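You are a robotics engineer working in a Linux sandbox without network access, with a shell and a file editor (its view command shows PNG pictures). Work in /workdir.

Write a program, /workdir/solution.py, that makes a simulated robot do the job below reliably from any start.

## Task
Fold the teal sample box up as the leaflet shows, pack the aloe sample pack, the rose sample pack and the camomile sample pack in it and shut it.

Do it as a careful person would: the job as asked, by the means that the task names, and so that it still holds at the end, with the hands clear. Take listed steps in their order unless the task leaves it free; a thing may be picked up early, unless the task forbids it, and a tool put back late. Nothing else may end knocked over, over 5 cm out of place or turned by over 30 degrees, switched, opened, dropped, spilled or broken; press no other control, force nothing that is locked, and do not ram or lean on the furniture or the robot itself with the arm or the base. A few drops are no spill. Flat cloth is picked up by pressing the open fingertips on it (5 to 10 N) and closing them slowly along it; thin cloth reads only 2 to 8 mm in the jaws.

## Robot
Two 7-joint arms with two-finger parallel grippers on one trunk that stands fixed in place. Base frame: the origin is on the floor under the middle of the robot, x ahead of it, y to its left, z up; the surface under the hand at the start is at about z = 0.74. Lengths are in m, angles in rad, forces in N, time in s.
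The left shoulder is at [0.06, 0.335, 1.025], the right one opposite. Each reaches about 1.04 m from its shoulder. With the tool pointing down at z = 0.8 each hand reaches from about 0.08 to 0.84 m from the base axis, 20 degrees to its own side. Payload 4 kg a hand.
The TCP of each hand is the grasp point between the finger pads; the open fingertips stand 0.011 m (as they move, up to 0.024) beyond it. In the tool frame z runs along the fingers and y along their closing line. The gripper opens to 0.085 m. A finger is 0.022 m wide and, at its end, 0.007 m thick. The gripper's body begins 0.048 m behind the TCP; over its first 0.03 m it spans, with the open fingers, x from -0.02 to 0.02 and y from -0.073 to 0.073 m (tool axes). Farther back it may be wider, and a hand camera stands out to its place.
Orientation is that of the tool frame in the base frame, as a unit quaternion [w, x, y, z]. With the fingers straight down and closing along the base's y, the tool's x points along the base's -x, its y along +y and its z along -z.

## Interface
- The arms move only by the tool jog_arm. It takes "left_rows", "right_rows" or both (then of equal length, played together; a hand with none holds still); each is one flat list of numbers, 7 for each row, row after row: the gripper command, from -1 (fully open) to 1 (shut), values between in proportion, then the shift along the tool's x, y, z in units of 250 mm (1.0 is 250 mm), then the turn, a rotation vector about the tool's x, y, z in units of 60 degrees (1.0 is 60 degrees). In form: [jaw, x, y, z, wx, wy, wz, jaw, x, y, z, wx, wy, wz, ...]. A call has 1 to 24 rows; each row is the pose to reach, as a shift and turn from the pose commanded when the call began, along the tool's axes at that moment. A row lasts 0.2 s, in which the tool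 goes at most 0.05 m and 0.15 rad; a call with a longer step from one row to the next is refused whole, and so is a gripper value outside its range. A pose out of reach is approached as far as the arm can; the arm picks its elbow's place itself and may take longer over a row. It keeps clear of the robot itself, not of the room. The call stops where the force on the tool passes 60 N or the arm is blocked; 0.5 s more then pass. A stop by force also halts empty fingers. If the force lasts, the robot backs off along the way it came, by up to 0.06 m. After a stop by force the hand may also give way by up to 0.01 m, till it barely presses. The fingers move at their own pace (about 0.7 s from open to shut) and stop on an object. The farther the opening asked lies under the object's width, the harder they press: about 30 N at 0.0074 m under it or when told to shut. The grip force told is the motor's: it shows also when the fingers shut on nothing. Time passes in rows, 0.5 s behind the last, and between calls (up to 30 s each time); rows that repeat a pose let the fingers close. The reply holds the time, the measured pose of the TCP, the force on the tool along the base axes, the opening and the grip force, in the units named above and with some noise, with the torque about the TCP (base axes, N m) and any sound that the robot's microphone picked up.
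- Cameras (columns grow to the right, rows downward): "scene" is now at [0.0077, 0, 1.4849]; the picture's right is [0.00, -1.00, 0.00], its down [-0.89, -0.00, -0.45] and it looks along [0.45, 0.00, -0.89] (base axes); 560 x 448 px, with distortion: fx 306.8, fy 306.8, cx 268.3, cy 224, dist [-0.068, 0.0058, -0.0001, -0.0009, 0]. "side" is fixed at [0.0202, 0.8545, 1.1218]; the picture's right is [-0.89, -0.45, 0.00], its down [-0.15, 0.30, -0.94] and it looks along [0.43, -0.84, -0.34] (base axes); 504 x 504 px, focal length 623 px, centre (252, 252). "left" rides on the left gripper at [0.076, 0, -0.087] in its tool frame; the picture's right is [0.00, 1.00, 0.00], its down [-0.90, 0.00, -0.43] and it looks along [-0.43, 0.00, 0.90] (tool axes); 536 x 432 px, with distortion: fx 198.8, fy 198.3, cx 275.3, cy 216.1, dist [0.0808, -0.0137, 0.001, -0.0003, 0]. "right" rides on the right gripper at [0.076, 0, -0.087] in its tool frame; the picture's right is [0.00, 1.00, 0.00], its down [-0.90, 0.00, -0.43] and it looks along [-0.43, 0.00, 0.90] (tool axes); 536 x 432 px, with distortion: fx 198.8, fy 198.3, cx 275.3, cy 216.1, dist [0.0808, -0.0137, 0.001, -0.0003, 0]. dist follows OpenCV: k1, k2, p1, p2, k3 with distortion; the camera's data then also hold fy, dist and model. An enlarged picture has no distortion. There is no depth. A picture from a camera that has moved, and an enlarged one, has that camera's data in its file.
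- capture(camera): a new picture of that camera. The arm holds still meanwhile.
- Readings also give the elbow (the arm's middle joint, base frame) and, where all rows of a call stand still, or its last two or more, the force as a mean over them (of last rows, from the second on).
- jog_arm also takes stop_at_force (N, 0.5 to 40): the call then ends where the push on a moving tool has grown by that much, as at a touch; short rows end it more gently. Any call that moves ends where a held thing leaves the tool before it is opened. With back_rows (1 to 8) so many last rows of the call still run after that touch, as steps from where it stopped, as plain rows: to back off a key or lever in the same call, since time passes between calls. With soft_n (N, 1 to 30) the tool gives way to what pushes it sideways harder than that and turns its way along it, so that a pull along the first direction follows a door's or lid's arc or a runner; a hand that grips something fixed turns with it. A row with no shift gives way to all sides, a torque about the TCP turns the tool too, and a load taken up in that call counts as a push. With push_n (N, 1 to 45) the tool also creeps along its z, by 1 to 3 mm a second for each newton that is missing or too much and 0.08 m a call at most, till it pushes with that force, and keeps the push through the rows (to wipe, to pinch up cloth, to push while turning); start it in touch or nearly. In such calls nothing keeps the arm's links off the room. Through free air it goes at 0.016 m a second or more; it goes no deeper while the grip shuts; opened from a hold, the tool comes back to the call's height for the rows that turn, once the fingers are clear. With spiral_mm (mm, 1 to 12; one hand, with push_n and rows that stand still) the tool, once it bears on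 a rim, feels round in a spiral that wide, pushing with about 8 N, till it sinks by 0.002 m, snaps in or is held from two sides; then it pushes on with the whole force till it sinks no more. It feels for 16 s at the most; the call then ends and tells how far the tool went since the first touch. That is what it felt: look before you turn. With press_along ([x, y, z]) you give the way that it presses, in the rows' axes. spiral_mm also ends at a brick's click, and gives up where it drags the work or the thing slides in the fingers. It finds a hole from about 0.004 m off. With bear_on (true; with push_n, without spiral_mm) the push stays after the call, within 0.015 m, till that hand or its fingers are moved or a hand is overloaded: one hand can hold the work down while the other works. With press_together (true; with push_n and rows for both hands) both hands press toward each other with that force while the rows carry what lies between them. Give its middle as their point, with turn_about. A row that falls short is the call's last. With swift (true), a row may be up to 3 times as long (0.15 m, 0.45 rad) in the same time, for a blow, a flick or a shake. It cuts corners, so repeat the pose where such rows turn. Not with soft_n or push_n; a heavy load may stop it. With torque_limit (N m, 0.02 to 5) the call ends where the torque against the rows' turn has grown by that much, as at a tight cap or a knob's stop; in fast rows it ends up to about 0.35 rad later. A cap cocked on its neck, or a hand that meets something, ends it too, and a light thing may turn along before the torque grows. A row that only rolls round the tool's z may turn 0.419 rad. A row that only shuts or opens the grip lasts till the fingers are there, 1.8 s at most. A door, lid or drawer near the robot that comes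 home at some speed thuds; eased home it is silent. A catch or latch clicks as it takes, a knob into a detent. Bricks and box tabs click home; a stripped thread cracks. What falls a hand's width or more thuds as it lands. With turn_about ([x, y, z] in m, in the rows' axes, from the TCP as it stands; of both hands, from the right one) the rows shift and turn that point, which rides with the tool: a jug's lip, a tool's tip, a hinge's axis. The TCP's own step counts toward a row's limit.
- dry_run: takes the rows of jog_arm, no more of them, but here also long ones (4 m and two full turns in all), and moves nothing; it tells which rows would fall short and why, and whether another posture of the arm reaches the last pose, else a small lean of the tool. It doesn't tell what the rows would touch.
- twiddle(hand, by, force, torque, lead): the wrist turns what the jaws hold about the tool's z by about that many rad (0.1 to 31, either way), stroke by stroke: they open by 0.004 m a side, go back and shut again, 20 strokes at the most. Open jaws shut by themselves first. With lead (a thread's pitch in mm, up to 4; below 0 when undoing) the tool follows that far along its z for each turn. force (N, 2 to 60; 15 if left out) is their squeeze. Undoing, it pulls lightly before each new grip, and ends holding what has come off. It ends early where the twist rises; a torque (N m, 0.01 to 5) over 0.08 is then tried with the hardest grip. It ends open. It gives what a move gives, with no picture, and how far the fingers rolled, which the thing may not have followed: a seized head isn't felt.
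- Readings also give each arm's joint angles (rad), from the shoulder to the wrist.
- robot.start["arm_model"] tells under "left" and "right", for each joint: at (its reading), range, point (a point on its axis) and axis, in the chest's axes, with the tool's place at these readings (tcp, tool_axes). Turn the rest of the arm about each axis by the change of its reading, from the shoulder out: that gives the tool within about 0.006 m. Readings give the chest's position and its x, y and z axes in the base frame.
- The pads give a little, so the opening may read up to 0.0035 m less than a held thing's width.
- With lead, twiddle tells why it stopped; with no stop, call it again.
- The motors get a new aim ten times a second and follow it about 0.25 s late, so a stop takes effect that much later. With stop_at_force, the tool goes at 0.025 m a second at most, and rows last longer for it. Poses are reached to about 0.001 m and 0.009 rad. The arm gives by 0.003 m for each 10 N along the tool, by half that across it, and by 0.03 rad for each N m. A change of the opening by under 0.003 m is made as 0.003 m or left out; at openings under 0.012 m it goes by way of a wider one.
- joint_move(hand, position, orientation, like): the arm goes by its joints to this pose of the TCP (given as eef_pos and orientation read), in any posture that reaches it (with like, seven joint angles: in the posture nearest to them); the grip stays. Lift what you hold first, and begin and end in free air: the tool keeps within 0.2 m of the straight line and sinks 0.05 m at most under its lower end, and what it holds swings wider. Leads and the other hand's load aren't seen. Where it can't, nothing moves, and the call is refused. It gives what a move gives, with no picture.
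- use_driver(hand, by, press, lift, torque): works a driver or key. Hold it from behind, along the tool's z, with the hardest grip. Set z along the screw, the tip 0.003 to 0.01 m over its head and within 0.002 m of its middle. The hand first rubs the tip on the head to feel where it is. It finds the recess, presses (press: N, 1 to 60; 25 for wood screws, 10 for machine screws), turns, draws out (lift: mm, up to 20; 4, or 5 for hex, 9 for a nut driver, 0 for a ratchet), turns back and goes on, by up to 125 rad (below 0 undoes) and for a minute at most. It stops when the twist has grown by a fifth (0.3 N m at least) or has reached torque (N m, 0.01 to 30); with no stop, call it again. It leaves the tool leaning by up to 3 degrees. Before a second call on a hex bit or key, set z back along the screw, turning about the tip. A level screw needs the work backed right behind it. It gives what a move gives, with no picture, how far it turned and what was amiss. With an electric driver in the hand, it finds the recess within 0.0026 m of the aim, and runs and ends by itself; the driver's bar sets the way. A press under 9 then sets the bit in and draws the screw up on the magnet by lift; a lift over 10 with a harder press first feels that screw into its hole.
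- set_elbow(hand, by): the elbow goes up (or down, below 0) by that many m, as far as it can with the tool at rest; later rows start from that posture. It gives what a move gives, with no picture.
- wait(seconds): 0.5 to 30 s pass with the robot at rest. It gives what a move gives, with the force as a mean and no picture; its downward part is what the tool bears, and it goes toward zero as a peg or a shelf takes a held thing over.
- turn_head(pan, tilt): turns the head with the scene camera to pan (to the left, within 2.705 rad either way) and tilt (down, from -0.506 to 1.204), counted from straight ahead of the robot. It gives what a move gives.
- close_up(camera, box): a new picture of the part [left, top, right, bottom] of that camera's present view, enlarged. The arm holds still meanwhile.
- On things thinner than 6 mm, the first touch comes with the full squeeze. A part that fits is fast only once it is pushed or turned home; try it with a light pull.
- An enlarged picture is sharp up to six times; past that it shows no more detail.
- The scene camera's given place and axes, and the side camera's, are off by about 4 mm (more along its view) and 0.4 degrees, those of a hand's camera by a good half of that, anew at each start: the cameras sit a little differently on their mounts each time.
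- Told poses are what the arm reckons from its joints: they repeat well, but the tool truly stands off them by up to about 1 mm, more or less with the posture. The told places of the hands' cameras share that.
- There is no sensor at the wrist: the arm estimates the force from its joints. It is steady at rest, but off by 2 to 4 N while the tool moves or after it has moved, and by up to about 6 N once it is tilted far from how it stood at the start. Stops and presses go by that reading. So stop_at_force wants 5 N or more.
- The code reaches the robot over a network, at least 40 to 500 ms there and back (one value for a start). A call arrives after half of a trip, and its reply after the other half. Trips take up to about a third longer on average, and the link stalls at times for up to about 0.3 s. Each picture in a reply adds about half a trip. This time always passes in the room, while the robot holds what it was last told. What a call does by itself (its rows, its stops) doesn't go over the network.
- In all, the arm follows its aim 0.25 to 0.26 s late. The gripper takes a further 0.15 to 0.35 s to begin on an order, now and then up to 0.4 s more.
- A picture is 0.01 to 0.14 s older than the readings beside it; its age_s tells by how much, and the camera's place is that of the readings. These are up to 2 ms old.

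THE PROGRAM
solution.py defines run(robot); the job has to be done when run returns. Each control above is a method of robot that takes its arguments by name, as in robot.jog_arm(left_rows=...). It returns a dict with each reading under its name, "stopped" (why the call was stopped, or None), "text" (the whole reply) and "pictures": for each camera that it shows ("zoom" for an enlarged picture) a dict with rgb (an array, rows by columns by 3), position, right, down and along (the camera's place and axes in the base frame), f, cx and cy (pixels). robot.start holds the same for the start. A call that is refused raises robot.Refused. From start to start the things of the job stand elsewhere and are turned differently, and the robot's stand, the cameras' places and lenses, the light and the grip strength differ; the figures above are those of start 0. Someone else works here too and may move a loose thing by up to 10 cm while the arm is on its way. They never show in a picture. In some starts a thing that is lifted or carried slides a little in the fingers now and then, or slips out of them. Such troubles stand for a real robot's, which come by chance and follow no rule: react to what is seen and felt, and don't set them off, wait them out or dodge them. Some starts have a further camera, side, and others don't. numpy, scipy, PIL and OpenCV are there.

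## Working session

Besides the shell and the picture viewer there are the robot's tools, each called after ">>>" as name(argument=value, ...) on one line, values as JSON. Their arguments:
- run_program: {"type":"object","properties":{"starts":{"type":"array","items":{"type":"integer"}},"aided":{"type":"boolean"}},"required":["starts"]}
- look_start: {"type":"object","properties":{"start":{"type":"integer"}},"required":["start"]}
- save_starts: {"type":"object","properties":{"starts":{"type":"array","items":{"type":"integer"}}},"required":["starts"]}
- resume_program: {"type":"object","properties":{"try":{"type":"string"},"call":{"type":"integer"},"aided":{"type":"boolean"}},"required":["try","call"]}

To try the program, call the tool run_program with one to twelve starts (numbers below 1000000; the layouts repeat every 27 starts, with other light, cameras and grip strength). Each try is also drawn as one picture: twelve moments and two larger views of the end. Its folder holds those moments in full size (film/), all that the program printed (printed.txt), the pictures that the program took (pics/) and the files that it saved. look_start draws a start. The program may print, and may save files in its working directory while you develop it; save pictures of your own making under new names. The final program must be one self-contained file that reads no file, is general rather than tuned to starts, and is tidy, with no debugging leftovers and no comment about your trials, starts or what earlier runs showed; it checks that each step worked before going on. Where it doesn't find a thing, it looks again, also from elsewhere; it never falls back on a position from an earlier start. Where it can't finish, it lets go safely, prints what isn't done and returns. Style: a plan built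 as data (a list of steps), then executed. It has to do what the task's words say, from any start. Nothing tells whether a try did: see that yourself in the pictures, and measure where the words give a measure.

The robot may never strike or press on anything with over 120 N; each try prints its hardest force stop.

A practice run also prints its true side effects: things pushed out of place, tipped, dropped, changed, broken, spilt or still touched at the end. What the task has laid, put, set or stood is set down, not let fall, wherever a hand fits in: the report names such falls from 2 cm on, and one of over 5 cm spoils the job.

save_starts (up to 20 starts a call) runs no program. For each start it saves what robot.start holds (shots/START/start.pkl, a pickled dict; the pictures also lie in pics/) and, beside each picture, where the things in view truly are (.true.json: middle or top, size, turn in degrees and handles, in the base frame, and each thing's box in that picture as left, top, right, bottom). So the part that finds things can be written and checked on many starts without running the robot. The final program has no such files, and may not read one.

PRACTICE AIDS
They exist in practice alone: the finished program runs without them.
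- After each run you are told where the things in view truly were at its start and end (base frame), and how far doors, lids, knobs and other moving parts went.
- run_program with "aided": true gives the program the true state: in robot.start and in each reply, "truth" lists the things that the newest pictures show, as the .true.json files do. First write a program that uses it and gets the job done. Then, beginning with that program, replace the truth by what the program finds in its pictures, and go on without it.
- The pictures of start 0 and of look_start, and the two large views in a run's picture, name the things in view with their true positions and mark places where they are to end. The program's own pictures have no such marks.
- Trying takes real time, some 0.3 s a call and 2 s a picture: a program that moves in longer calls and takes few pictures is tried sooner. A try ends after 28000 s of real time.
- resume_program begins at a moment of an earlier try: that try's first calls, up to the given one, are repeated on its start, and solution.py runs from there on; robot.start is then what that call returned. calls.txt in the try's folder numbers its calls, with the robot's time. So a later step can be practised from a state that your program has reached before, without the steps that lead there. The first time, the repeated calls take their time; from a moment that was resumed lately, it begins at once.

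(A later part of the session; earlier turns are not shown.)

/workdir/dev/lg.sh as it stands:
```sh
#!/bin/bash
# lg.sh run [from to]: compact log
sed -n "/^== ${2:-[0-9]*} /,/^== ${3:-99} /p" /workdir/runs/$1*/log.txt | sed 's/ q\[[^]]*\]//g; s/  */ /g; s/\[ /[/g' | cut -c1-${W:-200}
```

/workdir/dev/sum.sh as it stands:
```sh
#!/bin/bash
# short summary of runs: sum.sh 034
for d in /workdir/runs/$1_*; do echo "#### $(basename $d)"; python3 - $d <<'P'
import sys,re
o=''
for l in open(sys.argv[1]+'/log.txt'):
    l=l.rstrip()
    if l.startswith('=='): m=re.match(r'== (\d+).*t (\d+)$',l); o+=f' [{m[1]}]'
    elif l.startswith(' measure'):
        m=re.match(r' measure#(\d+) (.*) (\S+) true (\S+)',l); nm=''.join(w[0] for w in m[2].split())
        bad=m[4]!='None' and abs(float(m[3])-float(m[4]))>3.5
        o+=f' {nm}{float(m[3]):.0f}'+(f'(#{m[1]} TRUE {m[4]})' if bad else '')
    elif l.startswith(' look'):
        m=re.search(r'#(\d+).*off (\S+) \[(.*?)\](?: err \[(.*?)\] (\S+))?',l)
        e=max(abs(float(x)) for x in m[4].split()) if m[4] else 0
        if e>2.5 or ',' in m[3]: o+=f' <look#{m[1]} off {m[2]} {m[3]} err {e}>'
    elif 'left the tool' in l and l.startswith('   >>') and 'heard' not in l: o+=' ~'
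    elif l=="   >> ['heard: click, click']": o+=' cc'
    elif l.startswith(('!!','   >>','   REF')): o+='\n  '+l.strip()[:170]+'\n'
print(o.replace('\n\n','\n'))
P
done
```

>>> run_program(starts=[271,299,329,358,387,416,444,472], aided=false)

```text
start 271: the program ran to its end; ended at 479 s after 238 calls; force stops 0; side effects: none; picture: runs/039_start271/film.png
truly, at the start (base frame, m): teal sample box middle [0.421, 0.144, 0.741], turned -1.0 degrees; aloe sample pack middle [0.405, -0.164, 0.752], turned -99.0 degrees; teal sample box inside top [0.421, 0.146, 0.743], turned -1.0 degrees; rose sample pack middle [0.508, -0.139, 0.752], turned -96.0 degrees; camomile sample pack middle [0.631, -0.004, 0.752], turned -102.0 degrees; teal sample box back wall middle [0.424, 0.255, 0.741], turned to -0.0 degrees (shut 90.0, open 0.0); teal sample box right back ear middle [0.55, 0.252, 0.741], turned to 0.0 degrees (shut 90.0, open 0.0); teal sample box right side middle [0.548, 0.141, 0.741], turned to 0.0 degrees (shut 90.0, open 0.0); teal sample box lid middle [0.427, 0.361, 0.741], turned to 0.0 degrees (shut 90.0, open 0.0); teal sample box right lid wing middle [0.543, 0.361, 0.741], turned to 0.0 degrees (shut 90.0, open 0.0); teal sample box left back ear middle [0.298, 0.258, 0.741], turned to 0.0 degrees (shut 90.0, open 0.0); teal sample box left lid wing middle [0.311, 0.367, 0.741], turned to 0.0 degrees (shut 90.0, open 0.0); teal sample box inner wall middle [0.417, -0.023, 0.741], turned to -0.0 degrees (shut 90.0, open 0.0); teal sample box left side middle [0.295, 0.147, 0.741], turned to 0.0 degrees (shut 90.0, open 0.0); sample box leaflet middle [0.775, 0.29, 0.873], turned -81.0 degrees; teal sample box lid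 flap middle [0.429, 0.463, 0.741], turned to 0.0 degrees (shut 90.0, open 0.0)
truly, at the end (base frame, m): teal sample box middle [0.437, 0.12, 0.741], turned -1.0 degrees; aloe sample pack middle [0.41, 0.085, 0.754]; teal sample box inside top [0.437, 0.122, 0.743], turned -1.0 degrees; rose sample pack middle [0.41, 0.16, 0.754]; camomile sample pack middle [0.496, 0.121, 0.754]; teal sample box wall top middle [0.436, 0.037, 0.791], turned to 87.6 degrees (shut 90.0, open 0.0); teal sample box front wall middle [0.436, 0.034, 0.766], turned to 89.4 degrees (shut 90.0, open 0.0); teal sample box inner wall middle [0.436, 0.041, 0.767], turned to 91.6 degrees (shut 90.0, open 0.0); teal sample box lid flap middle [0.436, 0.045, 0.767], turned to 86.1 degrees (shut 90.0, open 0.0); teal sample box back wall middle [0.439, 0.208, 0.766], turned to 87.5 degrees (shut 90.0, open 0.0); teal sample box right front ear middle [0.509, 0.036, 0.766], turned to 89.6 degrees (shut 90.0, open 0.0); teal sample box left front ear middle [0.364, 0.038, 0.766], turned to 89.6 degrees (shut 90.0, open 0.0); teal sample box left back ear middle [0.365, 0.205, 0.766], turned to 89.4 degrees (shut 90.0, open 0.0); teal sample box right back ear middle [0.513, 0.203, 0.766], turned to 89.4 degrees (shut 90.0, open 0.0); teal sample box lid middle [0.438, 0.128, 0.789], turned to 93.6 degrees (shut 90.0, open 0.0); teal sample box right side middle [0.539, 0.119, 0.766], turned to 90.0 degrees (shut 90.0, open 0.0)
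truly, parts that move: teal sample box back wall turns from 90 (shut) to 0 (open) degrees: -0 at the start, -0.1 to 90.6 on the way, 87.5 at the end; teal sample box right back ear turns from 90 (shut) to 0 (open) degrees: 0 at the start, -43.3 to 151.5 on the way, 89.4 at the end; teal sample box right side turns from 90 (shut) to 0 (open) degrees: 0 at the start, 0 to 150.8 on the way, 90 at the end; teal sample box lid turns from 90 (shut) to 0 (open) degrees: 0 at the start, -2.3 to 93.6 on the way, 93.6 at the end; teal sample box right lid wing turns from 90 (shut) to 0 (open) degrees: 0 at the start, 0 to 155.8 on the way, 87.9 at the end; teal sample box left back ear turns from 90 (shut) to 0 (open) degrees: 0 at the start, -35.7 to 152.1 on the way, 89.4 at the end; teal sample box left lid wing turns from 90 (shut) to 0 (open) degrees: 0 at the start, -0.2 to 159.8 on the way, 90.1 at the end; teal sample box inner wall turns from 90 (shut) to 0 (open) degrees: -0 at the start, -0 to 108.7 on the way, 91.6 at the end
done to 21

start 299: the program ran to its end; ended at 474 s after 239 calls; force stops 0; side effects: none; picture: runs/039_start299/film.png
truly, at the start (base frame, m): teal sample box middle [0.5, 0.101, 0.741], turned 12.0 degrees; aloe sample pack middle [0.41, -0.193, 0.752], turned -70.0 degrees; teal sample box inside top [0.5, 0.103, 0.743], turned 12.0 degrees; rose sample pack middle [0.515, -0.187, 0.752], turned -98.0 degrees; camomile sample pack middle [0.652, -0.139, 0.752], turned -62.0 degrees; teal sample box back wall middle [0.477, 0.21, 0.741], turned to -0.0 degrees (shut 90.0, open 0.0); teal sample box right side middle [0.623, 0.128, 0.741], turned to 0.0 degrees (shut 90.0, open 0.0); teal sample box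 right back ear middle [0.6, 0.236, 0.741], turned to 0.0 degrees (shut 90.0, open 0.0); teal sample box left side middle [0.377, 0.075, 0.741], turned to 0.0 degrees (shut 90.0, open 0.0); teal sample box front wall middle [0.523, -0.008, 0.741], turned to -0.0 degrees (shut 90.0, open 0.0); teal sample box left back ear middle [0.354, 0.183, 0.741], turned to 0.0 degrees (shut 90.0, open 0.0); teal sample box lid middle [0.454, 0.314, 0.741], turned to 0.0 degrees (shut 90.0, open 0.0); teal sample box right lid wing middle [0.567, 0.341, 0.741], turned to 0.0 degrees (shut 90.0, open 0.0); teal sample box right front ear middle [0.647, 0.018, 0.741], turned to -0.0 degrees (shut 90.0, open 0.0); teal sample box wall top middle [0.529, -0.035, 0.741], turned to -0.0 degrees (shut 90.0, open 0.0); teal sample box inner wall middle [0.535, -0.062, 0.741], turned to -0.0 degrees (shut 90.0, open 0.0)
truly, at the end (base frame, m): teal sample box middle [0.443, 0.123, 0.741], turned 1.0 degrees; aloe sample pack middle [0.417, 0.085, 0.754]; teal sample box inside top [0.443, 0.124, 0.743], turned 1.0 degrees; rose sample pack middle [0.412, 0.161, 0.754]; camomile sample pack middle [0.5, 0.126, 0.754]; teal sample box wall top middle [0.445, 0.039, 0.791], turned to 88.3 degrees (shut 90.0, open 0.0); teal sample box front wall middle [0.445, 0.036, 0.766], turned to 89.4 degrees (shut 90.0, open 0.0); teal sample box inner wall middle [0.445, 0.043, 0.767], turned to 90.9 degrees (shut 90.0, open 0.0); teal sample box lid flap middle [0.445, 0.048, 0.768], turned to 86.5 degrees (shut 90.0, open 0.0); teal sample box back wall middle [0.441, 0.21, 0.766], turned to 87.5 degrees (shut 90.0, open 0.0); teal sample box left front ear middle [0.373, 0.038, 0.766], turned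 to 89.6 degrees (shut 90.0, open 0.0); teal sample box right front ear middle [0.518, 0.041, 0.766], turned to 89.6 degrees (shut 90.0, open 0.0); teal sample box left back ear middle [0.367, 0.205, 0.766], turned to 89.4 degrees (shut 90.0, open 0.0); teal sample box right back ear middle [0.515, 0.208, 0.766], turned to 89.4 degrees (shut 90.0, open 0.0); teal sample box lid middle [0.443, 0.13, 0.79], turned to 93.2 degrees (shut 90.0, open 0.0); teal sample box left lid wing middle [0.347, 0.125, 0.771], turned to 92.1 degrees (shut 90.0, open 0.0)
truly, parts that move: teal sample box back wall turns from 90 (shut) to 0 (open) degrees: -0 at the start, -0 to 90.6 on the way, 87.5 at the end; teal sample box right side turns from 90 (shut) to 0 (open) degrees: 0 at the start, 0 to 149.8 on the way, 90 at the end; teal sample box right back ear turns from 90 (shut) to 0 (open) degrees: 0 at the start, -42.4 to 151.6 on the way, 89.4 at the end; teal sample box left side turns from 90 (shut) to 0 (open) degrees: 0 at the start, 0 to 150.8 on the way, 89.6 at the end; teal sample box front wall turns from 90 (shut) to 0 (open) degrees: -0 at the start, -0 to 90.5 on the way, 89.4 at the end; teal sample box left back ear turns from 90 (shut) to 0 (open) degrees: 0 at the start, -43.5 to 152.5 on the way, 89.4 at the end; teal sample box lid turns from 90 (shut) to 0 (open) degrees: 0 at the start, -2.3 to 93.2 on the way, 93.2 at the end; teal sample box right lid wing turns from 90 (shut) to 0 (open) degrees: 0 at the start, 0 to 157.7 on the way, 89.1 at the end
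done to 21

start 329: the program ran to its end; ended at 536 s after 246 calls; force stops 0; side effects: none; picture: runs/039_start329/film.png
truly, at the start (base frame, m): teal sample box middle [0.346, 0.22, 0.741], turned 3.0 degrees; aloe sample pack middle [0.265, -0.077, 0.752], turned -112.0 degrees; teal sample box inside top [0.346, 0.222, 0.743], turned 3.0 degrees; rose sample pack middle [0.38, -0.058, 0.752], turned -74.0 degrees; camomile sample pack middle [0.51, -0.152, 0.752], turned -67.0 degrees; teal sample box right side middle [0.472, 0.227, 0.741], turned to 0.0 degrees (shut 90.0, open 0.0); teal sample box right front ear middle [0.478, 0.114, 0.741], turned to -0.0 degrees (shut 90.0, open 0.0); teal sample box right back ear middle [0.466, 0.337, 0.741], turned to 0.0 degrees (shut 90.0, open 0.0); teal sample box inner wall middle [0.355, 0.054, 0.741], turned to -0.0 degrees (shut 90.0, open 0.0); sample box leaflet middle [0.715, 0.168, 0.873], turned -74.0 degrees; teal sample box wall top middle [0.354, 0.081, 0.741], turned to -0.0 degrees (shut 90.0, open 0.0); teal sample box back wall middle [0.341, 0.331, 0.741], turned to -0.0 degrees (shut 90.0, open 0.0); teal sample box front wall middle [0.352, 0.109, 0.741], turned to -0.0 degrees (shut 90.0, open 0.0); teal sample box right lid wing middle [0.451, 0.446, 0.741], turned to 0.0 degrees (shut 90.0, open 0.0); teal sample box lid middle [0.335, 0.437, 0.741], turned to 0.0 degrees (shut 90.0, open 0.0); teal sample box left side middle [0.22, 0.213, 0.741], turned to 0.0 degrees (shut 90.0, open 0.0)
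truly, at the end (base frame, m): teal sample box middle [0.432, 0.131, 0.741], turned 1.0 degrees; aloe sample pack middle [0.404, 0.096, 0.754]; teal sample box inside top [0.432, 0.133, 0.743], turned 1.0 degrees; rose sample pack middle [0.401, 0.171, 0.754]; camomile sample pack middle [0.488, 0.134, 0.754]; teal sample box wall top middle [0.434, 0.047, 0.791], turned to 85.7 degrees (shut 90.0, open 0.0); teal sample box front wall middle [0.434, 0.044, 0.766], turned to 89.4 degrees (shut 90.0, open 0.0); teal sample box inner wall middle [0.434, 0.051, 0.767], turned to 93.4 degrees (shut 90.0, open 0.0); teal sample box lid flap middle [0.433, 0.056, 0.769], turned to 86.6 degrees (shut 90.0, open 0.0); teal sample box back wall middle [0.43, 0.219, 0.766], turned to 87.4 degrees (shut 90.0, open 0.0); teal sample box left front ear middle [0.361, 0.046, 0.766], turned to 89.6 degrees (shut 90.0, open 0.0); teal sample box right front ear middle [0.506, 0.049, 0.766], turned to 89.6 degrees (shut 90.0, open 0.0); teal sample box left back ear middle [0.356, 0.213, 0.766], turned to 89.4 degrees (shut 90.0, open 0.0); teal sample box right back ear middle [0.504, 0.216, 0.766], turned to 89.4 degrees (shut 90.0, open 0.0); teal sample box lid middle [0.432, 0.138, 0.79], turned to 93.1 degrees (shut 90.0, open 0.0); teal sample box left lid wing middle [0.334, 0.133, 0.771], turned to 87.8 degrees (shut 90.0, open 0.0)
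truly, parts that move: teal sample box right side turns from 90 (shut) to 0 (open) degrees: 0 at the start, 0 to 152.1 on the way, 90 at the end; teal sample box right front ear turns from 90 (shut) to 0 (open) degrees: -0 at the start, -48.8 to 126.4 on the way, 89.6 at the end; teal sample box right back ear turns from 90 (shut) to 0 (open) degrees: 0 at the start, -48.8 to 151.3 on the way, 89.4 at the end; teal sample box inner wall turns from 90 (shut) to 0 (open) degrees: -0 at the start, -0 to 106.9 on the way, 93.4 at the end; teal sample box wall top turns from 90 (shut) to 0 (open) degrees: -0 at the start, -0 to 98.6 on the way, 85.7 at the end; teal sample box back wall turns from 90 (shut) to 0 (open) degrees: -0 at the start, -0.2 to 90.6 on the way, 87.4 at the end; teal sample box front wall turns from 90 (shut) to 0 (open) degrees: -0 at the start, -0 to 90.5 on the way, 89.4 at the end; teal sample box right lid wing turns from 90 (shut) to 0 (open) degrees: 0 at the start, -0.1 to 159.1 on the way, 89.7 at the end
Could not fold the near side up: a pose is 12 mm out of reach
The right hand could not draw right back: a pose is 23 mm out of reach
done to 21

start 358: the program ran to its end; ended at 648 s after 297 calls; force stops 0; side effects: none; picture: runs/039_start358/film.png
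truly, at the start (base frame, m): teal sample box middle [0.548, 0.175, 0.741], turned -19.0 degrees; aloe sample pack middle [0.432, -0.12, 0.752], turned -70.0 degrees; teal sample box inside top [0.549, 0.177, 0.743], turned -19.0 degrees; rose sample pack middle [0.546, -0.116, 0.752], turned -95.0 degrees; camomile sample pack middle [0.65, -0.177, 0.752], turned -107.0 degrees; teal sample box left side middle [0.429, 0.216, 0.741], turned to 0.0 degrees (shut 90.0, open 0.0); teal sample box left back ear middle [0.464, 0.321, 0.741], turned to 0.0 degrees (shut 90.0, open 0.0); teal sample box back wall middle [0.584, 0.281, 0.741], turned to -0.0 degrees (shut 90.0, open 0.0); teal sample box inner wall middle [0.495, 0.018, 0.741], turned to -0.0 degrees (shut 90.0, open 0.0); teal sample box wall top middle [0.504, 0.044, 0.741], turned to -0.0 degrees (shut 90.0, open 0.0); teal sample box left lid wing middle [0.509, 0.421, 0.741], turned to 0.0 degrees (shut 90.0, open 0.0); teal sample box left front ear middle [0.393, 0.109, 0.741], turned to -0.0 degrees (shut 90.0, open 0.0); teal sample box right front ear middle [0.632, 0.029, 0.741], turned to -0.0 degrees (shut 90.0, open 0.0); teal sample box lid middle [0.618, 0.381, 0.741], turned to 0.0 degrees (shut 90.0, open 0.0); teal sample box front wall middle [0.513, 0.07, 0.741], turned to -0.0 degrees (shut 90.0, open 0.0); teal sample box right side middle [0.668, 0.135, 0.741], turned to 0.0 degrees (shut 90.0, open 0.0)
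truly, at the end (base frame, m): teal sample box middle [0.496, 0.119, 0.741], turned 1.0 degrees; aloe sample pack middle [0.472, 0.077, 0.754]; teal sample box inside top [0.496, 0.121, 0.743], turned 1.0 degrees; rose sample pack middle [0.468, 0.155, 0.754]; camomile sample pack middle [0.554, 0.119, 0.754]; teal sample box wall top middle [0.497, 0.036, 0.791], turned to 87.3 degrees (shut 90.0, open 0.0); teal sample box front wall middle [0.497, 0.032, 0.766], turned to 89.4 degrees (shut 90.0, open 0.0); teal sample box inner wall middle [0.497, 0.039, 0.767], turned to 91.9 degrees (shut 90.0, open 0.0); teal sample box lid flap middle [0.497, 0.044, 0.768], turned to 86.5 degrees (shut 90.0, open 0.0); teal sample box back wall middle [0.495, 0.207, 0.766], turned to 87.5 degrees (shut 90.0, open 0.0); teal sample box right front ear middle [0.569, 0.037, 0.766], turned to 89.6 degrees (shut 90.0, open 0.0); teal sample box left front ear middle [0.425, 0.035, 0.766], turned to 89.6 degrees (shut 90.0, open 0.0); teal sample box left back ear middle [0.421, 0.202, 0.766], turned to 89.4 degrees (shut 90.0, open 0.0); teal sample box right back ear middle [0.569, 0.203, 0.766], turned to 89.4 degrees (shut 90.0, open 0.0); teal sample box lid middle [0.496, 0.126, 0.79], turned to 93.2 degrees (shut 90.0, open 0.0); teal sample box right lid wing middle [0.593, 0.124, 0.77], turned to 91.0 degrees (shut 90.0, open 0.0)
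truly, parts that move: teal sample box left side turns from 90 (shut) to 0 (open) degrees: 0 at the start, 0 to 153.7 on the way, 89.6 at the end; teal sample box left back ear turns from 90 (shut) to 0 (open) degrees: 0 at the start, -54.7 to 138.2 on the way, 89.4 at the end; teal sample box back wall turns from 90 (shut) to 0 (open) degrees: -0 at the start, -0.1 to 90.7 on the way, 87.5 at the end; teal sample box inner wall turns from 90 (shut) to 0 (open) degrees: -0 at the start, -0 to 109 on the way, 91.9 at the end; teal sample box wall top turns from 90 (shut) to 0 (open) degrees: -0 at the start, -0 to 98.6 on the way, 87.3 at the end; teal sample box left lid wing turns from 90 (shut) to 0 (open) degrees: 0 at the start, -0.2 to 163.2 on the way, 92.3 at the end; teal sample box left front ear turns from 90 (shut) to 0 (open) degrees: -0 at the start, -54.7 to 123.9 on the way, 89.6 at the end; teal sample box right front ear turns from 90 (shut) to 0 (open) degrees: -0 at the start, -64.9 to 125.1 on the way, 89.6 at the end
Not right yet: fold the near side up
Not right yet: fold the far side up
Not right yet: fold the far side up
done to 21

start 387: the program ran to its end; ended at 509 s after 255 calls; force stops 0; side effects: none; picture: runs/039_start387/film.png
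truly, at the start (base frame, m): teal sample box middle [0.415, 0.18, 0.741], turned -8.0 degrees; aloe sample pack middle [0.271, -0.187, 0.752], turned -78.0 degrees; teal sample box inside top [0.416, 0.182, 0.743], turned -8.0 degrees; rose sample pack middle [0.388, -0.115, 0.752], turned -112.0 degrees; camomile sample pack middle [0.588, -0.055, 0.752], turned -121.0 degrees; teal sample box back wall middle [0.432, 0.29, 0.741], turned to -0.0 degrees (shut 90.0, open 0.0); teal sample box right back ear middle [0.556, 0.271, 0.741], turned to 0.0 degrees (shut 90.0, open 0.0); teal sample box right side middle [0.54, 0.162, 0.741], turned to 0.0 degrees (shut 90.0, open 0.0); teal sample box lid middle [0.447, 0.395, 0.741], turned to 0.0 degrees (shut 90.0, open 0.0); teal sample box right lid wing middle [0.562, 0.382, 0.741], turned to 0.0 degrees (shut 90.0, open 0.0); teal sample box left back ear middle [0.307, 0.308, 0.741], turned to 0.0 degrees (shut 90.0, open 0.0); teal sample box inner wall middle [0.391, 0.016, 0.741], turned to -0.0 degrees (shut 90.0, open 0.0); sample box leaflet middle [0.754, 0.158, 0.873], turned -89.0 degrees; teal sample box left side middle [0.29, 0.199, 0.741], turned to 0.0 degrees (shut 90.0, open 0.0); teal sample box right front ear middle [0.524, 0.051, 0.741], turned to -0.0 degrees (shut 90.0, open 0.0); teal sample box front wall middle [0.399, 0.07, 0.741], turned to -0.0 degrees (shut 90.0, open 0.0)
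truly, at the end (base frame, m): teal sample box middle [0.432, 0.137, 0.741], turned 0.0 degrees; aloe sample pack middle [0.406, 0.104, 0.754]; teal sample box inside top [0.432, 0.139, 0.743], turned 0.0 degrees; rose sample pack middle [0.403, 0.18, 0.754]; camomile sample pack middle [0.49, 0.143, 0.754]; teal sample box wall top middle [0.432, 0.054, 0.791], turned to 87.5 degrees (shut 90.0, open 0.0); teal sample box front wall middle [0.432, 0.051, 0.766], turned to 89.4 degrees (shut 90.0, open 0.0); teal sample box inner wall middle [0.432, 0.058, 0.767], turned to 91.7 degrees (shut 90.0, open 0.0); teal sample box lid flap middle [0.432, 0.062, 0.767], turned to 85.9 degrees (shut 90.0, open 0.0); teal sample box back wall middle [0.431, 0.225, 0.766], turned to 87.5 degrees (shut 90.0, open 0.0); teal sample box right front ear middle [0.504, 0.054, 0.766], turned to 89.6 degrees (shut 90.0, open 0.0); teal sample box left front ear middle [0.36, 0.054, 0.766], turned to 89.6 degrees (shut 90.0, open 0.0); teal sample box left back ear middle [0.357, 0.221, 0.766], turned to 89.4 degrees (shut 90.0, open 0.0); teal sample box right back ear middle [0.505, 0.221, 0.766], turned to 89.4 degrees (shut 90.0, open 0.0); teal sample box lid middle [0.432, 0.145, 0.789], turned to 93.8 degrees (shut 90.0, open 0.0); teal sample box right side middle [0.533, 0.138, 0.766], turned to 89.9 degrees (shut 90.0, open 0.0)
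truly, parts that move: teal sample box back wall turns from 90 (shut) to 0 (open) degrees: -0 at the start, -0.1 to 90.6 on the way, 87.5 at the end; teal sample box right back ear turns from 90 (shut) to 0 (open) degrees: 0 at the start, -51.2 to 151.5 on the way, 89.4 at the end; teal sample box right side turns from 90 (shut) to 0 (open) degrees: 0 at the start, 0 to 152.8 on the way, 89.9 at the end; teal sample box lid turns from 90 (shut) to 0 (open) degrees: 0 at the start, -1.2 to 93.8 on the way, 93.8 at the end; teal sample box right lid wing turns from 90 (shut) to 0 (open) degrees: 0 at the start, -0.1 to 158.1 on the way, 89.4 at the end; teal sample box left back ear turns from 90 (shut) to 0 (open) degrees: 0 at the start, -58.3 to 136.2 on the way, 89.4 at the end; teal sample box inner wall turns from 90 (shut) to 0 (open) degrees: -0 at the start, -0 to 108.9 on the way, 91.7 at the end; teal sample box left side turns from 90 (shut) to 0 (open) degrees: 0 at the start, 0 to 154.8 on the way, 90.2 at the end
Not right yet: fold the near side up
done to 21

start 416: the program ran to its end; ended at 569 s after 231 calls; force stops 0; side effects: none; picture: runs/039_start416/film.png
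truly, at the start (base frame, m): teal sample box middle [0.485, 0.107, 0.741], turned -5.0 degrees; aloe sample pack middle [0.399, -0.236, 0.752], turned -69.0 degrees; teal sample box inside top [0.485, 0.109, 0.743], turned -5.0 degrees; rose sample pack middle [0.501, -0.182, 0.752], turned -99.0 degrees; camomile sample pack middle [0.585, -0.247, 0.752], turned -84.0 degrees; teal sample box back wall middle [0.495, 0.218, 0.741], turned to -0.0 degrees (shut 90.0, open 0.0); teal sample box right back ear middle [0.62, 0.207, 0.741], turned to 0.0 degrees (shut 90.0, open 0.0); teal sample box right side middle [0.611, 0.096, 0.741], turned to 0.0 degrees (shut 90.0, open 0.0); teal sample box lid middle [0.504, 0.323, 0.741], turned to 0.0 degrees (shut 90.0, open 0.0); teal sample box left back ear middle [0.369, 0.228, 0.741], turned to 0.0 degrees (shut 90.0, open 0.0); teal sample box left side middle [0.359, 0.118, 0.741], turned to 0.0 degrees (shut 90.0, open 0.0); teal sample box right lid wing middle [0.62, 0.317, 0.741], turned to 0.0 degrees (shut 90.0, open 0.0); teal sample box front wall middle [0.476, -0.004, 0.741], turned to -0.0 degrees (shut 90.0, open 0.0); teal sample box left lid wing middle [0.388, 0.337, 0.741], turned to 0.0 degrees (shut 90.0, open 0.0); sample box leaflet middle [0.813, 0.164, 0.873], turned -92.0 degrees; teal sample box right front ear middle [0.601, -0.016, 0.741], turned to -0.0 degrees (shut 90.0, open 0.0)
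truly, at the end (base frame, m): teal sample box middle [0.44, 0.12, 0.741], turned 0.0 degrees; aloe sample pack middle [0.412, 0.085, 0.754]; teal sample box inside top [0.44, 0.122, 0.743], turned 0.0 degrees; rose sample pack middle [0.414, 0.162, 0.754]; camomile sample pack middle [0.5, 0.121, 0.754]; teal sample box wall top middle [0.441, 0.037, 0.791], turned to 86.4 degrees (shut 90.0, open 0.0); teal sample box front wall middle [0.441, 0.034, 0.766], turned to 89.4 degrees (shut 90.0, open 0.0); teal sample box inner wall middle [0.441, 0.041, 0.767], turned to 92.7 degrees (shut 90.0, open 0.0); teal sample box lid flap middle [0.441, 0.045, 0.769], turned to 86.6 degrees (shut 90.0, open 0.0); teal sample box back wall middle [0.44, 0.208, 0.766], turned to 87.4 degrees (shut 90.0, open 0.0); teal sample box left front ear middle [0.368, 0.037, 0.766], turned to 89.6 degrees (shut 90.0, open 0.0); teal sample box right front ear middle [0.513, 0.037, 0.766], turned to 89.6 degrees (shut 90.0, open 0.0); teal sample box left back ear middle [0.366, 0.204, 0.766], turned to 89.4 degrees (shut 90.0, open 0.0); teal sample box right back ear middle [0.514, 0.204, 0.766], turned to 89.4 degrees (shut 90.0, open 0.0); teal sample box lid middle [0.44, 0.128, 0.79], turned to 93.1 degrees (shut 90.0, open 0.0); teal sample box left lid wing middle [0.344, 0.124, 0.771], turned to 92.0 degrees (shut 90.0, open 0.0)
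truly, parts that move: teal sample box back wall turns from 90 (shut) to 0 (open) degrees: -0 at the start, -0 to 90.6 on the way, 87.4 at the end; teal sample box right back ear turns from 90 (shut) to 0 (open) degrees: 0 at the start, -41.9 to 152.3 on the way, 89.4 at the end; teal sample box right side turns from 90 (shut) to 0 (open) degrees: 0 at the start, 0 to 150.4 on the way, 90.1 at the end; teal sample box lid turns from 90 (shut) to 0 (open) degrees: 0 at the start, -2.3 to 93.1 on the way, 93.1 at the end; teal sample box left back ear turns from 90 (shut) to 0 (open) degrees: 0 at the start, -33.2 to 152.3 on the way, 89.4 at the end; teal sample box left side turns from 90 (shut) to 0 (open) degrees: 0 at the start, 0 to 148.2 on the way, 89.9 at the end; teal sample box right lid wing turns from 90 (shut) to 0 (open) degrees: 0 at the start, 0 to 160.1 on the way, 91 at the end; teal sample box front wall turns from 90 (shut) to 0 (open) degrees: -0 at the start, -0 to 90.6 on the way, 89.4 at the end
done to 21

start 444: the program ran to its end; ended at 507 s after 235 calls; force stops 0; side effects: none; picture: runs/039_start444/film.png
truly, at the start (base frame, m): teal sample box middle [0.451, 0.033, 0.741], turned -2.0 degrees; aloe sample pack middle [0.368, -0.23, 0.752], turned -96.0 degrees; teal sample box inside top [0.451, 0.035, 0.743], turned -2.0 degrees; rose sample pack middle [0.45, -0.205, 0.752], turned -95.0 degrees; camomile sample pack middle [0.548, -0.26, 0.752], turned -119.0 degrees; teal sample box right back ear middle [0.58, 0.14, 0.741], turned to 0.0 degrees (shut 90.0, open 0.0); teal sample box back wall middle [0.454, 0.144, 0.741], turned to -0.0 degrees (shut 90.0, open 0.0); teal sample box right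 lid wing middle [0.574, 0.25, 0.741], turned to 0.0 degrees (shut 90.0, open 0.0); teal sample box right side middle [0.577, 0.029, 0.741], turned to 0.0 degrees (shut 90.0, open 0.0); teal sample box lid middle [0.458, 0.25, 0.741], turned to 0.0 degrees (shut 90.0, open 0.0); sample box leaflet middle [0.749, 0.033, 0.873], turned -88.0 degrees; teal sample box left back ear middle [0.328, 0.148, 0.741], turned to 0.0 degrees (shut 90.0, open 0.0); teal sample box left lid wing middle [0.342, 0.257, 0.741], turned to 0.0 degrees (shut 90.0, open 0.0); teal sample box lid flap middle [0.461, 0.352, 0.741], turned to 0.0 degrees (shut 90.0, open 0.0); teal sample box left side middle [0.325, 0.037, 0.741], turned to 0.0 degrees (shut 90.0, open 0.0); teal sample box right front ear middle [0.573, -0.083, 0.741], turned to -0.0 degrees (shut 90.0, open 0.0)
truly, at the end (base frame, m): teal sample box middle [0.431, 0.124, 0.741], turned -1.0 degrees; aloe sample pack middle [0.404, 0.092, 0.754]; teal sample box inside top [0.431, 0.126, 0.743], turned -1.0 degrees; rose sample pack middle [0.403, 0.165, 0.754]; camomile sample pack middle [0.489, 0.127, 0.754]; teal sample box wall top middle [0.43, 0.04, 0.791], turned to 87.9 degrees (shut 90.0, open 0.0); teal sample box front wall middle [0.43, 0.037, 0.766], turned to 89.4 degrees (shut 90.0, open 0.0); teal sample box inner wall middle [0.43, 0.044, 0.767], turned to 91.3 degrees (shut 90.0, open 0.0); teal sample box lid flap middle [0.43, 0.049, 0.768], turned to 86.3 degrees (shut 90.0, open 0.0); teal sample box back wall middle [0.432, 0.212, 0.766], turned to 87.5 degrees (shut 90.0, open 0.0); teal sample box right front ear middle [0.502, 0.04, 0.766], turned to 89.6 degrees (shut 90.0, open 0.0); teal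 sample box left front ear middle [0.358, 0.041, 0.766], turned to 89.6 degrees (shut 90.0, open 0.0); teal sample box right back ear middle [0.506, 0.207, 0.766], turned to 89.4 degrees (shut 90.0, open 0.0); teal sample box left back ear middle [0.358, 0.208, 0.766], turned to 89.4 degrees (shut 90.0, open 0.0); teal sample box lid middle [0.431, 0.131, 0.789], turned to 93.3 degrees (shut 90.0, open 0.0); teal sample box right lid wing middle [0.529, 0.127, 0.77], turned to 87.8 degrees (shut 90.0, open 0.0)
truly, parts that move: teal sample box right back ear turns from 90 (shut) to 0 (open) degrees: 0 at the start, -44.6 to 152.4 on the way, 89.4 at the end; teal sample box back wall turns from 90 (shut) to 0 (open) degrees: -0 at the start, -0.1 to 90.6 on the way, 87.5 at the end; teal sample box right lid wing turns from 90 (shut) to 0 (open) degrees: 0 at the start, -0.3 to 149 on the way, 87.8 at the end; teal sample box right side turns from 90 (shut) to 0 (open) degrees: 0 at the start, 0 to 151.1 on the way, 89.7 at the end; teal sample box lid turns from 90 (shut) to 0 (open) degrees: 0 at the start, -3.2 to 93.3 on the way, 93.3 at the end; teal sample box left back ear turns from 90 (shut) to 0 (open) degrees: 0 at the start, -34.6 to 154.2 on the way, 89.4 at the end; teal sample box left lid wing turns from 90 (shut) to 0 (open) degrees: 0 at the start, 0 to 160.1 on the way, 90.2 at the end; teal sample box lid flap turns from 90 (shut) to 0 (open) degrees: 0 at the start, -4.8 to 95.2 on the way, 86.3 at the end
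done to 21

start 472: the program ran to its end; ended at 518 s after 253 calls; force stops 0; side effects: none; picture: runs/039_start472/film.png
truly, at the start (base frame, m): teal sample box middle [0.396, 0.202, 0.741], turned -13.0 degrees; aloe sample pack middle [0.349, -0.113, 0.752], turned -123.0 degrees; teal sample box inside top [0.396, 0.204, 0.743], turned -13.0 degrees; rose sample pack middle [0.454, -0.101, 0.752], turned -98.0 degrees; camomile sample pack middle [0.532, -0.161, 0.752], turned -90.0 degrees; teal sample box right back ear middle [0.544, 0.28, 0.741], turned to 0.0 degrees (shut 90.0, open 0.0); teal sample box back wall middle [0.422, 0.31, 0.741], turned to -0.0 degrees (shut 90.0, open 0.0); teal sample box right side middle [0.518, 0.173, 0.741], turned to 0.0 degrees (shut 90.0, open 0.0); teal sample box right front ear middle [0.492, 0.063, 0.741], turned to -0.0 degrees (shut 90.0, open 0.0); teal sample box right lid wing middle [0.56, 0.39, 0.741], turned to 0.0 degrees (shut 90.0, open 0.0); teal sample box lid middle [0.446, 0.413, 0.741], turned to 0.0 degrees (shut 90.0, open 0.0); teal sample box inner wall middle [0.357, 0.04, 0.741], turned to -0.0 degrees (shut 90.0, open 0.0); teal sample box wall top middle [0.363, 0.067, 0.741], turned to -0.0 degrees (shut 90.0, open 0.0); sample box leaflet middle [0.766, 0.217, 0.873], turned -90.0 degrees; teal sample box front wall middle [0.37, 0.094, 0.741], turned to -0.0 degrees (shut 90.0, open 0.0); teal sample box left back ear middle [0.299, 0.339, 0.741], turned to 0.0 degrees (shut 90.0, open 0.0)
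truly, at the end (base frame, m): teal sample box middle [0.434, 0.121, 0.741], turned -2.0 degrees; aloe sample pack middle [0.404, 0.087, 0.754]; teal sample box inside top [0.434, 0.123, 0.743], turned -2.0 degrees; rose sample pack middle [0.406, 0.163, 0.754]; camomile sample pack middle [0.491, 0.122, 0.754]; teal sample box wall top middle [0.431, 0.037, 0.791], turned to 87.1 degrees (shut 90.0, open 0.0); teal sample box front wall middle [0.431, 0.034, 0.766], turned to 89.4 degrees (shut 90.0, open 0.0); teal sample box inner wall middle [0.432, 0.041, 0.767], turned to 92.0 degrees (shut 90.0, open 0.0); teal sample box lid flap middle [0.432, 0.046, 0.768], turned to 86.4 degrees (shut 90.0, open 0.0); teal sample box back wall middle [0.436, 0.209, 0.766], turned to 87.5 degrees (shut 90.0, open 0.0); teal sample box left front ear middle [0.359, 0.039, 0.766], turned to 89.6 degrees (shut 90.0, open 0.0); teal sample box right front ear middle [0.504, 0.036, 0.766], turned to 89.6 degrees (shut 90.0, open 0.0); teal sample box left back ear middle [0.362, 0.206, 0.766], turned to 89.4 degrees (shut 90.0, open 0.0); teal sample box right back ear middle [0.51, 0.202, 0.766], turned to 89.4 degrees (shut 90.0, open 0.0); teal sample box lid middle [0.434, 0.128, 0.789], turned to 93.3 degrees (shut 90.0, open 0.0); teal sample box left lid wing middle [0.337, 0.128, 0.77], turned to 91.3 degrees (shut 90.0, open 0.0)
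truly, parts that move: teal sample box right back ear turns from 90 (shut) to 0 (open) degrees: 0 at the start, -45.9 to 152.5 on the way, 89.4 at the end; teal sample box back wall turns from 90 (shut) to 0 (open) degrees: -0 at the start, -0.2 to 90.6 on the way, 87.5 at the end; teal sample box right side turns from 90 (shut) to 0 (open) degrees: 0 at the start, 0 to 151.4 on the way, 89.9 at the end; teal sample box right front ear turns from 90 (shut) to 0 (open) degrees: -0 at the start, -45.9 to 127.3 on the way, 89.6 at the end; teal sample box right lid wing turns from 90 (shut) to 0 (open) degrees: 0 at the start, -0.2 to 159.5 on the way, 90.1 at the end; teal sample box lid turns from 90 (shut) to 0 (open) degrees: 0 at the start, -2.3 to 93.3 on the way, 93.3 at the end; teal sample box inner wall turns from 90 (shut) to 0 (open) degrees: -0 at the start, -0 to 109 on the way, 92 at the end; teal sample box wall top turns from 90 (shut) to 0 (open) degrees: -0 at the start, -0 to 98.6 on the way, 87.1 at the end
Not right yet: fold the near side up
done to 21
```

```bash
cd /workdir; cp -r src dev/src_039; dev/sum.sh 039 | cut -c1-420; dev/lg.sh 039_start329 2 3 | cut -c1-260 | head -24
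```

```text
#### 039_start271
 [0] [1] [2] ns87 nfe-21 ns86 [3] fs57 ~ fs78 fbe-28 fs79 [4] nfe78 [5] ffe78 [6] fw50 [7] [8] cc [9] [10] nbe93 [11] fbe94 [12] bw38 [13] fw58 [14] nw57 [15] bw-0 nw89 [16] bw0 fw88 [17] bw35 f48 [18] [19] [20] [21] bw38 l98
  !! done to 21

#### 039_start299
 [0] [1] [2] ns78 nfe-26 ns78 [3] fs58 ~ fs79 fbe-26 fs79 [4] nfe77 [5] ffe78 [6] fw50 [7] [8] cc [9] [10] nbe94 [11] fbe94 [12] bw36 [13] fw60 [14] nw58 [15] bw2 nw92 [16] bw-0 fw89 [17] bw35 f46 [18] [19] [20] [21] bw36 l97
  !! done to 21

#### 039_start329
 [0] [1] [2]
  >> ['right hand out of reach, approached as far as the arm can: row 2 (row 2: the arm would meet the other arm; short by 0.012 m and 0.0 rad)']
  !! Could not fold the near side up: a pose is 12 mm out of reach
  >> ['right hand out of reach, approached as far as the arm can: row 3 (row 3: the arm would meet the other arm; short by 0.023 m and 0.0 rad)']
  !! The right hand could not draw right back: a pose is 23 mm out of reach
  >> ['right hand out of reach, approached as far as the arm can: row 7 (row 7: the arm would meet the other arm; short by 0.005 m and 0.0 rad)']
 ns78 nfe-33 ns79 [3] fs54 ~ fs78 fbe-26 fs78 [4] nfe78 [5] ffe77 [6] fw50 [7] ~ [8] cc [9] [10] nbe92 [11] fbe94 [12] bw36 [13] fw54 [14] nw57 [15] bw-2 nw88 [16] bw0 fw90 [17] bw36 f48 [18] [19] [20] [21] bw35 l97
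  !! done to 21

#### 039_start358
 [0] [1] [2] ns75 nfe-18 ns75
  !! Not right yet: fold the near side up
 ns92 nfe-30 ns92 [3] fs56 ~ fs76 fbe-21 fs76
  !! Not right yet: fold the far side up
 fs2 ~
  !! Not right yet: fold the far side up
 fs76 ~ fs94 fbe-38 fs94 [4] nfe78 [5] ffe78 [6] fw48 [7] [8] cc [9] [10] nbe94 [11] fbe94 [12] bw37 [13] fw60 [14] nw57 [15] bw0 nw92 [16] bw0 fw91 [17] bw34 f46 [18] [19] [20] [21] bw36 l98
  !! done to 21

#### 039_start387
 [0] [1] [2] ns77 nfe-30 ns77
  !! Not right yet: fold the near side up
 ns81 nfe-33 ns81 [3] fs57 ~ fs79 fbe-28 fs79 [4] nfe80 [5] ffe78 [6] fw51 [7] [8] cc [9] [10] nbe92 [11] fbe94 [12] bw35 [13] fw58 [14] nw57 [15] bw2 nw90 [16] bw0 fw90 [17] bw34 f50 [18] [19] [20] [21] bw36 l96
  !! done to 21

#### 039_start416
 [0] [1] [2] ns88 nfe-20 ns88 [3] fs58 ~ fs78 fbe-26 fs78 [4] nfe74 [5] ffe78 [6] fw50 [7] [8] cc [9] [10] nbe93 [11] fbe93 [12] bw36 [13] fw60 [14] nw56 [15] bw0 nw92 [16] bw-0 fw91 [17] bw36 f49 [18] [19] [20] [21] bw37 l96
  !! done to 21

#### 039_start444
 [0] [1] [2] ns86 nfe-20 ns86 [3] fs60 ~ fs79 fbe-28 fs79 [4] nfe78 [5] ffe77 [6] fw50 [7] [8] cc [9] [10] nbe95 [11] fbe93 [12] bw35 [13] fw58 [14] nw57 [15] bw1 nw88 [16] bw-0 fw84 [17] bw36 f48 [18] [19] [20] [21] bw35 l95
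  !! done to 21

#### 039_start472
 [0] [1] [2] ns76 nfe-44 ns76
  !! Not right yet: fold the near side up
 ns91 nfe-32 ns92 [3] fs55 ~ fs78 fbe-28 fs78 [4] nfe78 [5] ffe78 [6] fw50 [7] [8] cc [9] [10] nbe93 [11] fbe95 [12] bw36 [13] fw64 [14] nw56 [15] bw0 nw90 [16] bw0 fw90 [17] bw35 f48 [18] [19] [20] [21] bw35 l94
  !! done to 21

== 2 fold the near side up call 20 t 43
 go#21 t45 l [21.2 220.5 109.8] F[2 -1 -1] g0.0/21 | r [-20.6 -225.4 131.3] F[2 -2 1] g0.0/23
 go#22 t47 l [64. 3.8 109.2] F[2 0 0] g0.0/21 | r [-20.1 -224.9 130.9] F[2 -1 1] g0.0/22
 look#23 [333.6 218.9 0.6] off 0.1 [0.94] 
 go#24 t49 l [63.4 3.9 27.3] F[-4 0 28] g0.0/18 | r [-20.6 -224.9 131.1] F[2 -2 1] g0.0/22
 look#25 [333.6 218.8 0.6] off 0.1 [0.94] 
 go#26 t54 l [63.5 3.9 27.3] F[-3 0 28] g0.0/18 | r [-110.9 -0.2 7.1] F[0 -1 0] g84.8/0
 go#27 t58 l [66.1 3.4 27. ] F[-1 0 26] g0.0/18 | r [-78.6 -0.3 56.7] F[-4 -2 -1] g36.4/3
 go#28 t60 l [66.1 3.4 27. ] F[-1 0 26] g0.0/18 | r [-121.7 -0.1 95.5] F[1 0 -1] g35.5/0
 >> ['right hand out of reach, approached as far as the arm can: row 2 (row 2: the arm would meet the other arm; short by 0.012 m and 0.0 rad)']
 go#29 t61 l [66.2 3.4 27. ] F[-1 0 26] g0.0/18 | r [-157.3 -0.4 94.4] F[2 -1 -1] g0.0/23
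!! Could not fold the near side up: a pose is 12 mm out of reach
 go#30 t64 l [75.9 16.3 201.1] F[2 -1 0] g0.0/21 | r [-157.1 -0.2 94.3] F[2 -1 0] g0.0/23
 >> ['right hand out of reach, approached as far as the arm can: row 3 (row 3: the arm would meet the other arm; short by 0.023 m and 0.0 rad)']
 go#31 t65 l [76.1 15.6 199.7] F[2 -1 0] g0.0/21 | r [-157.1 -0.3 94.3] F[2 -1 0] g0.0/23
!! The right hand could not draw right back: a pose is 23 mm out of reach
 go#34 t74 l [99.3 230. 269.9] F[2 1 0] g0.0/21 | r [-19.8 -224.8 131.9] F[2 -2 0] g0.0/23
 go#35 t77 l [64.2 5.2 109.1] F[1 -2 0] g0.0/20 | r [-19.7 -225.1 131.9] F[2 -2 0] g0.0/22
 look#36 [336.1 219.1 0.9] off 3.1 [0.93] 
 go#37 t79 l [64.5 4.7 27.1] F[-4 2 28] g0.0/18 | r [-23.8 -225.4 132.1] F[2 -2 0] g0.0/22
 look#38 [336. 219.2 0.9] off 0.2 [0.92] 
 >> ['right hand out of reach, approached as far as the arm can: row 7 (row 7: the arm would meet the other arm; short by 0.005 m and 0.0 rad)']
 go#39 t82 l [64.7 4.6 27.1] F[-4 2 28] g0.0/18 | r [-167. -4.3 94.8] F[2 0 0] g0.0/23
 look#40 [335.7 219.3 0.8] off 0.4 [0.86] 
```

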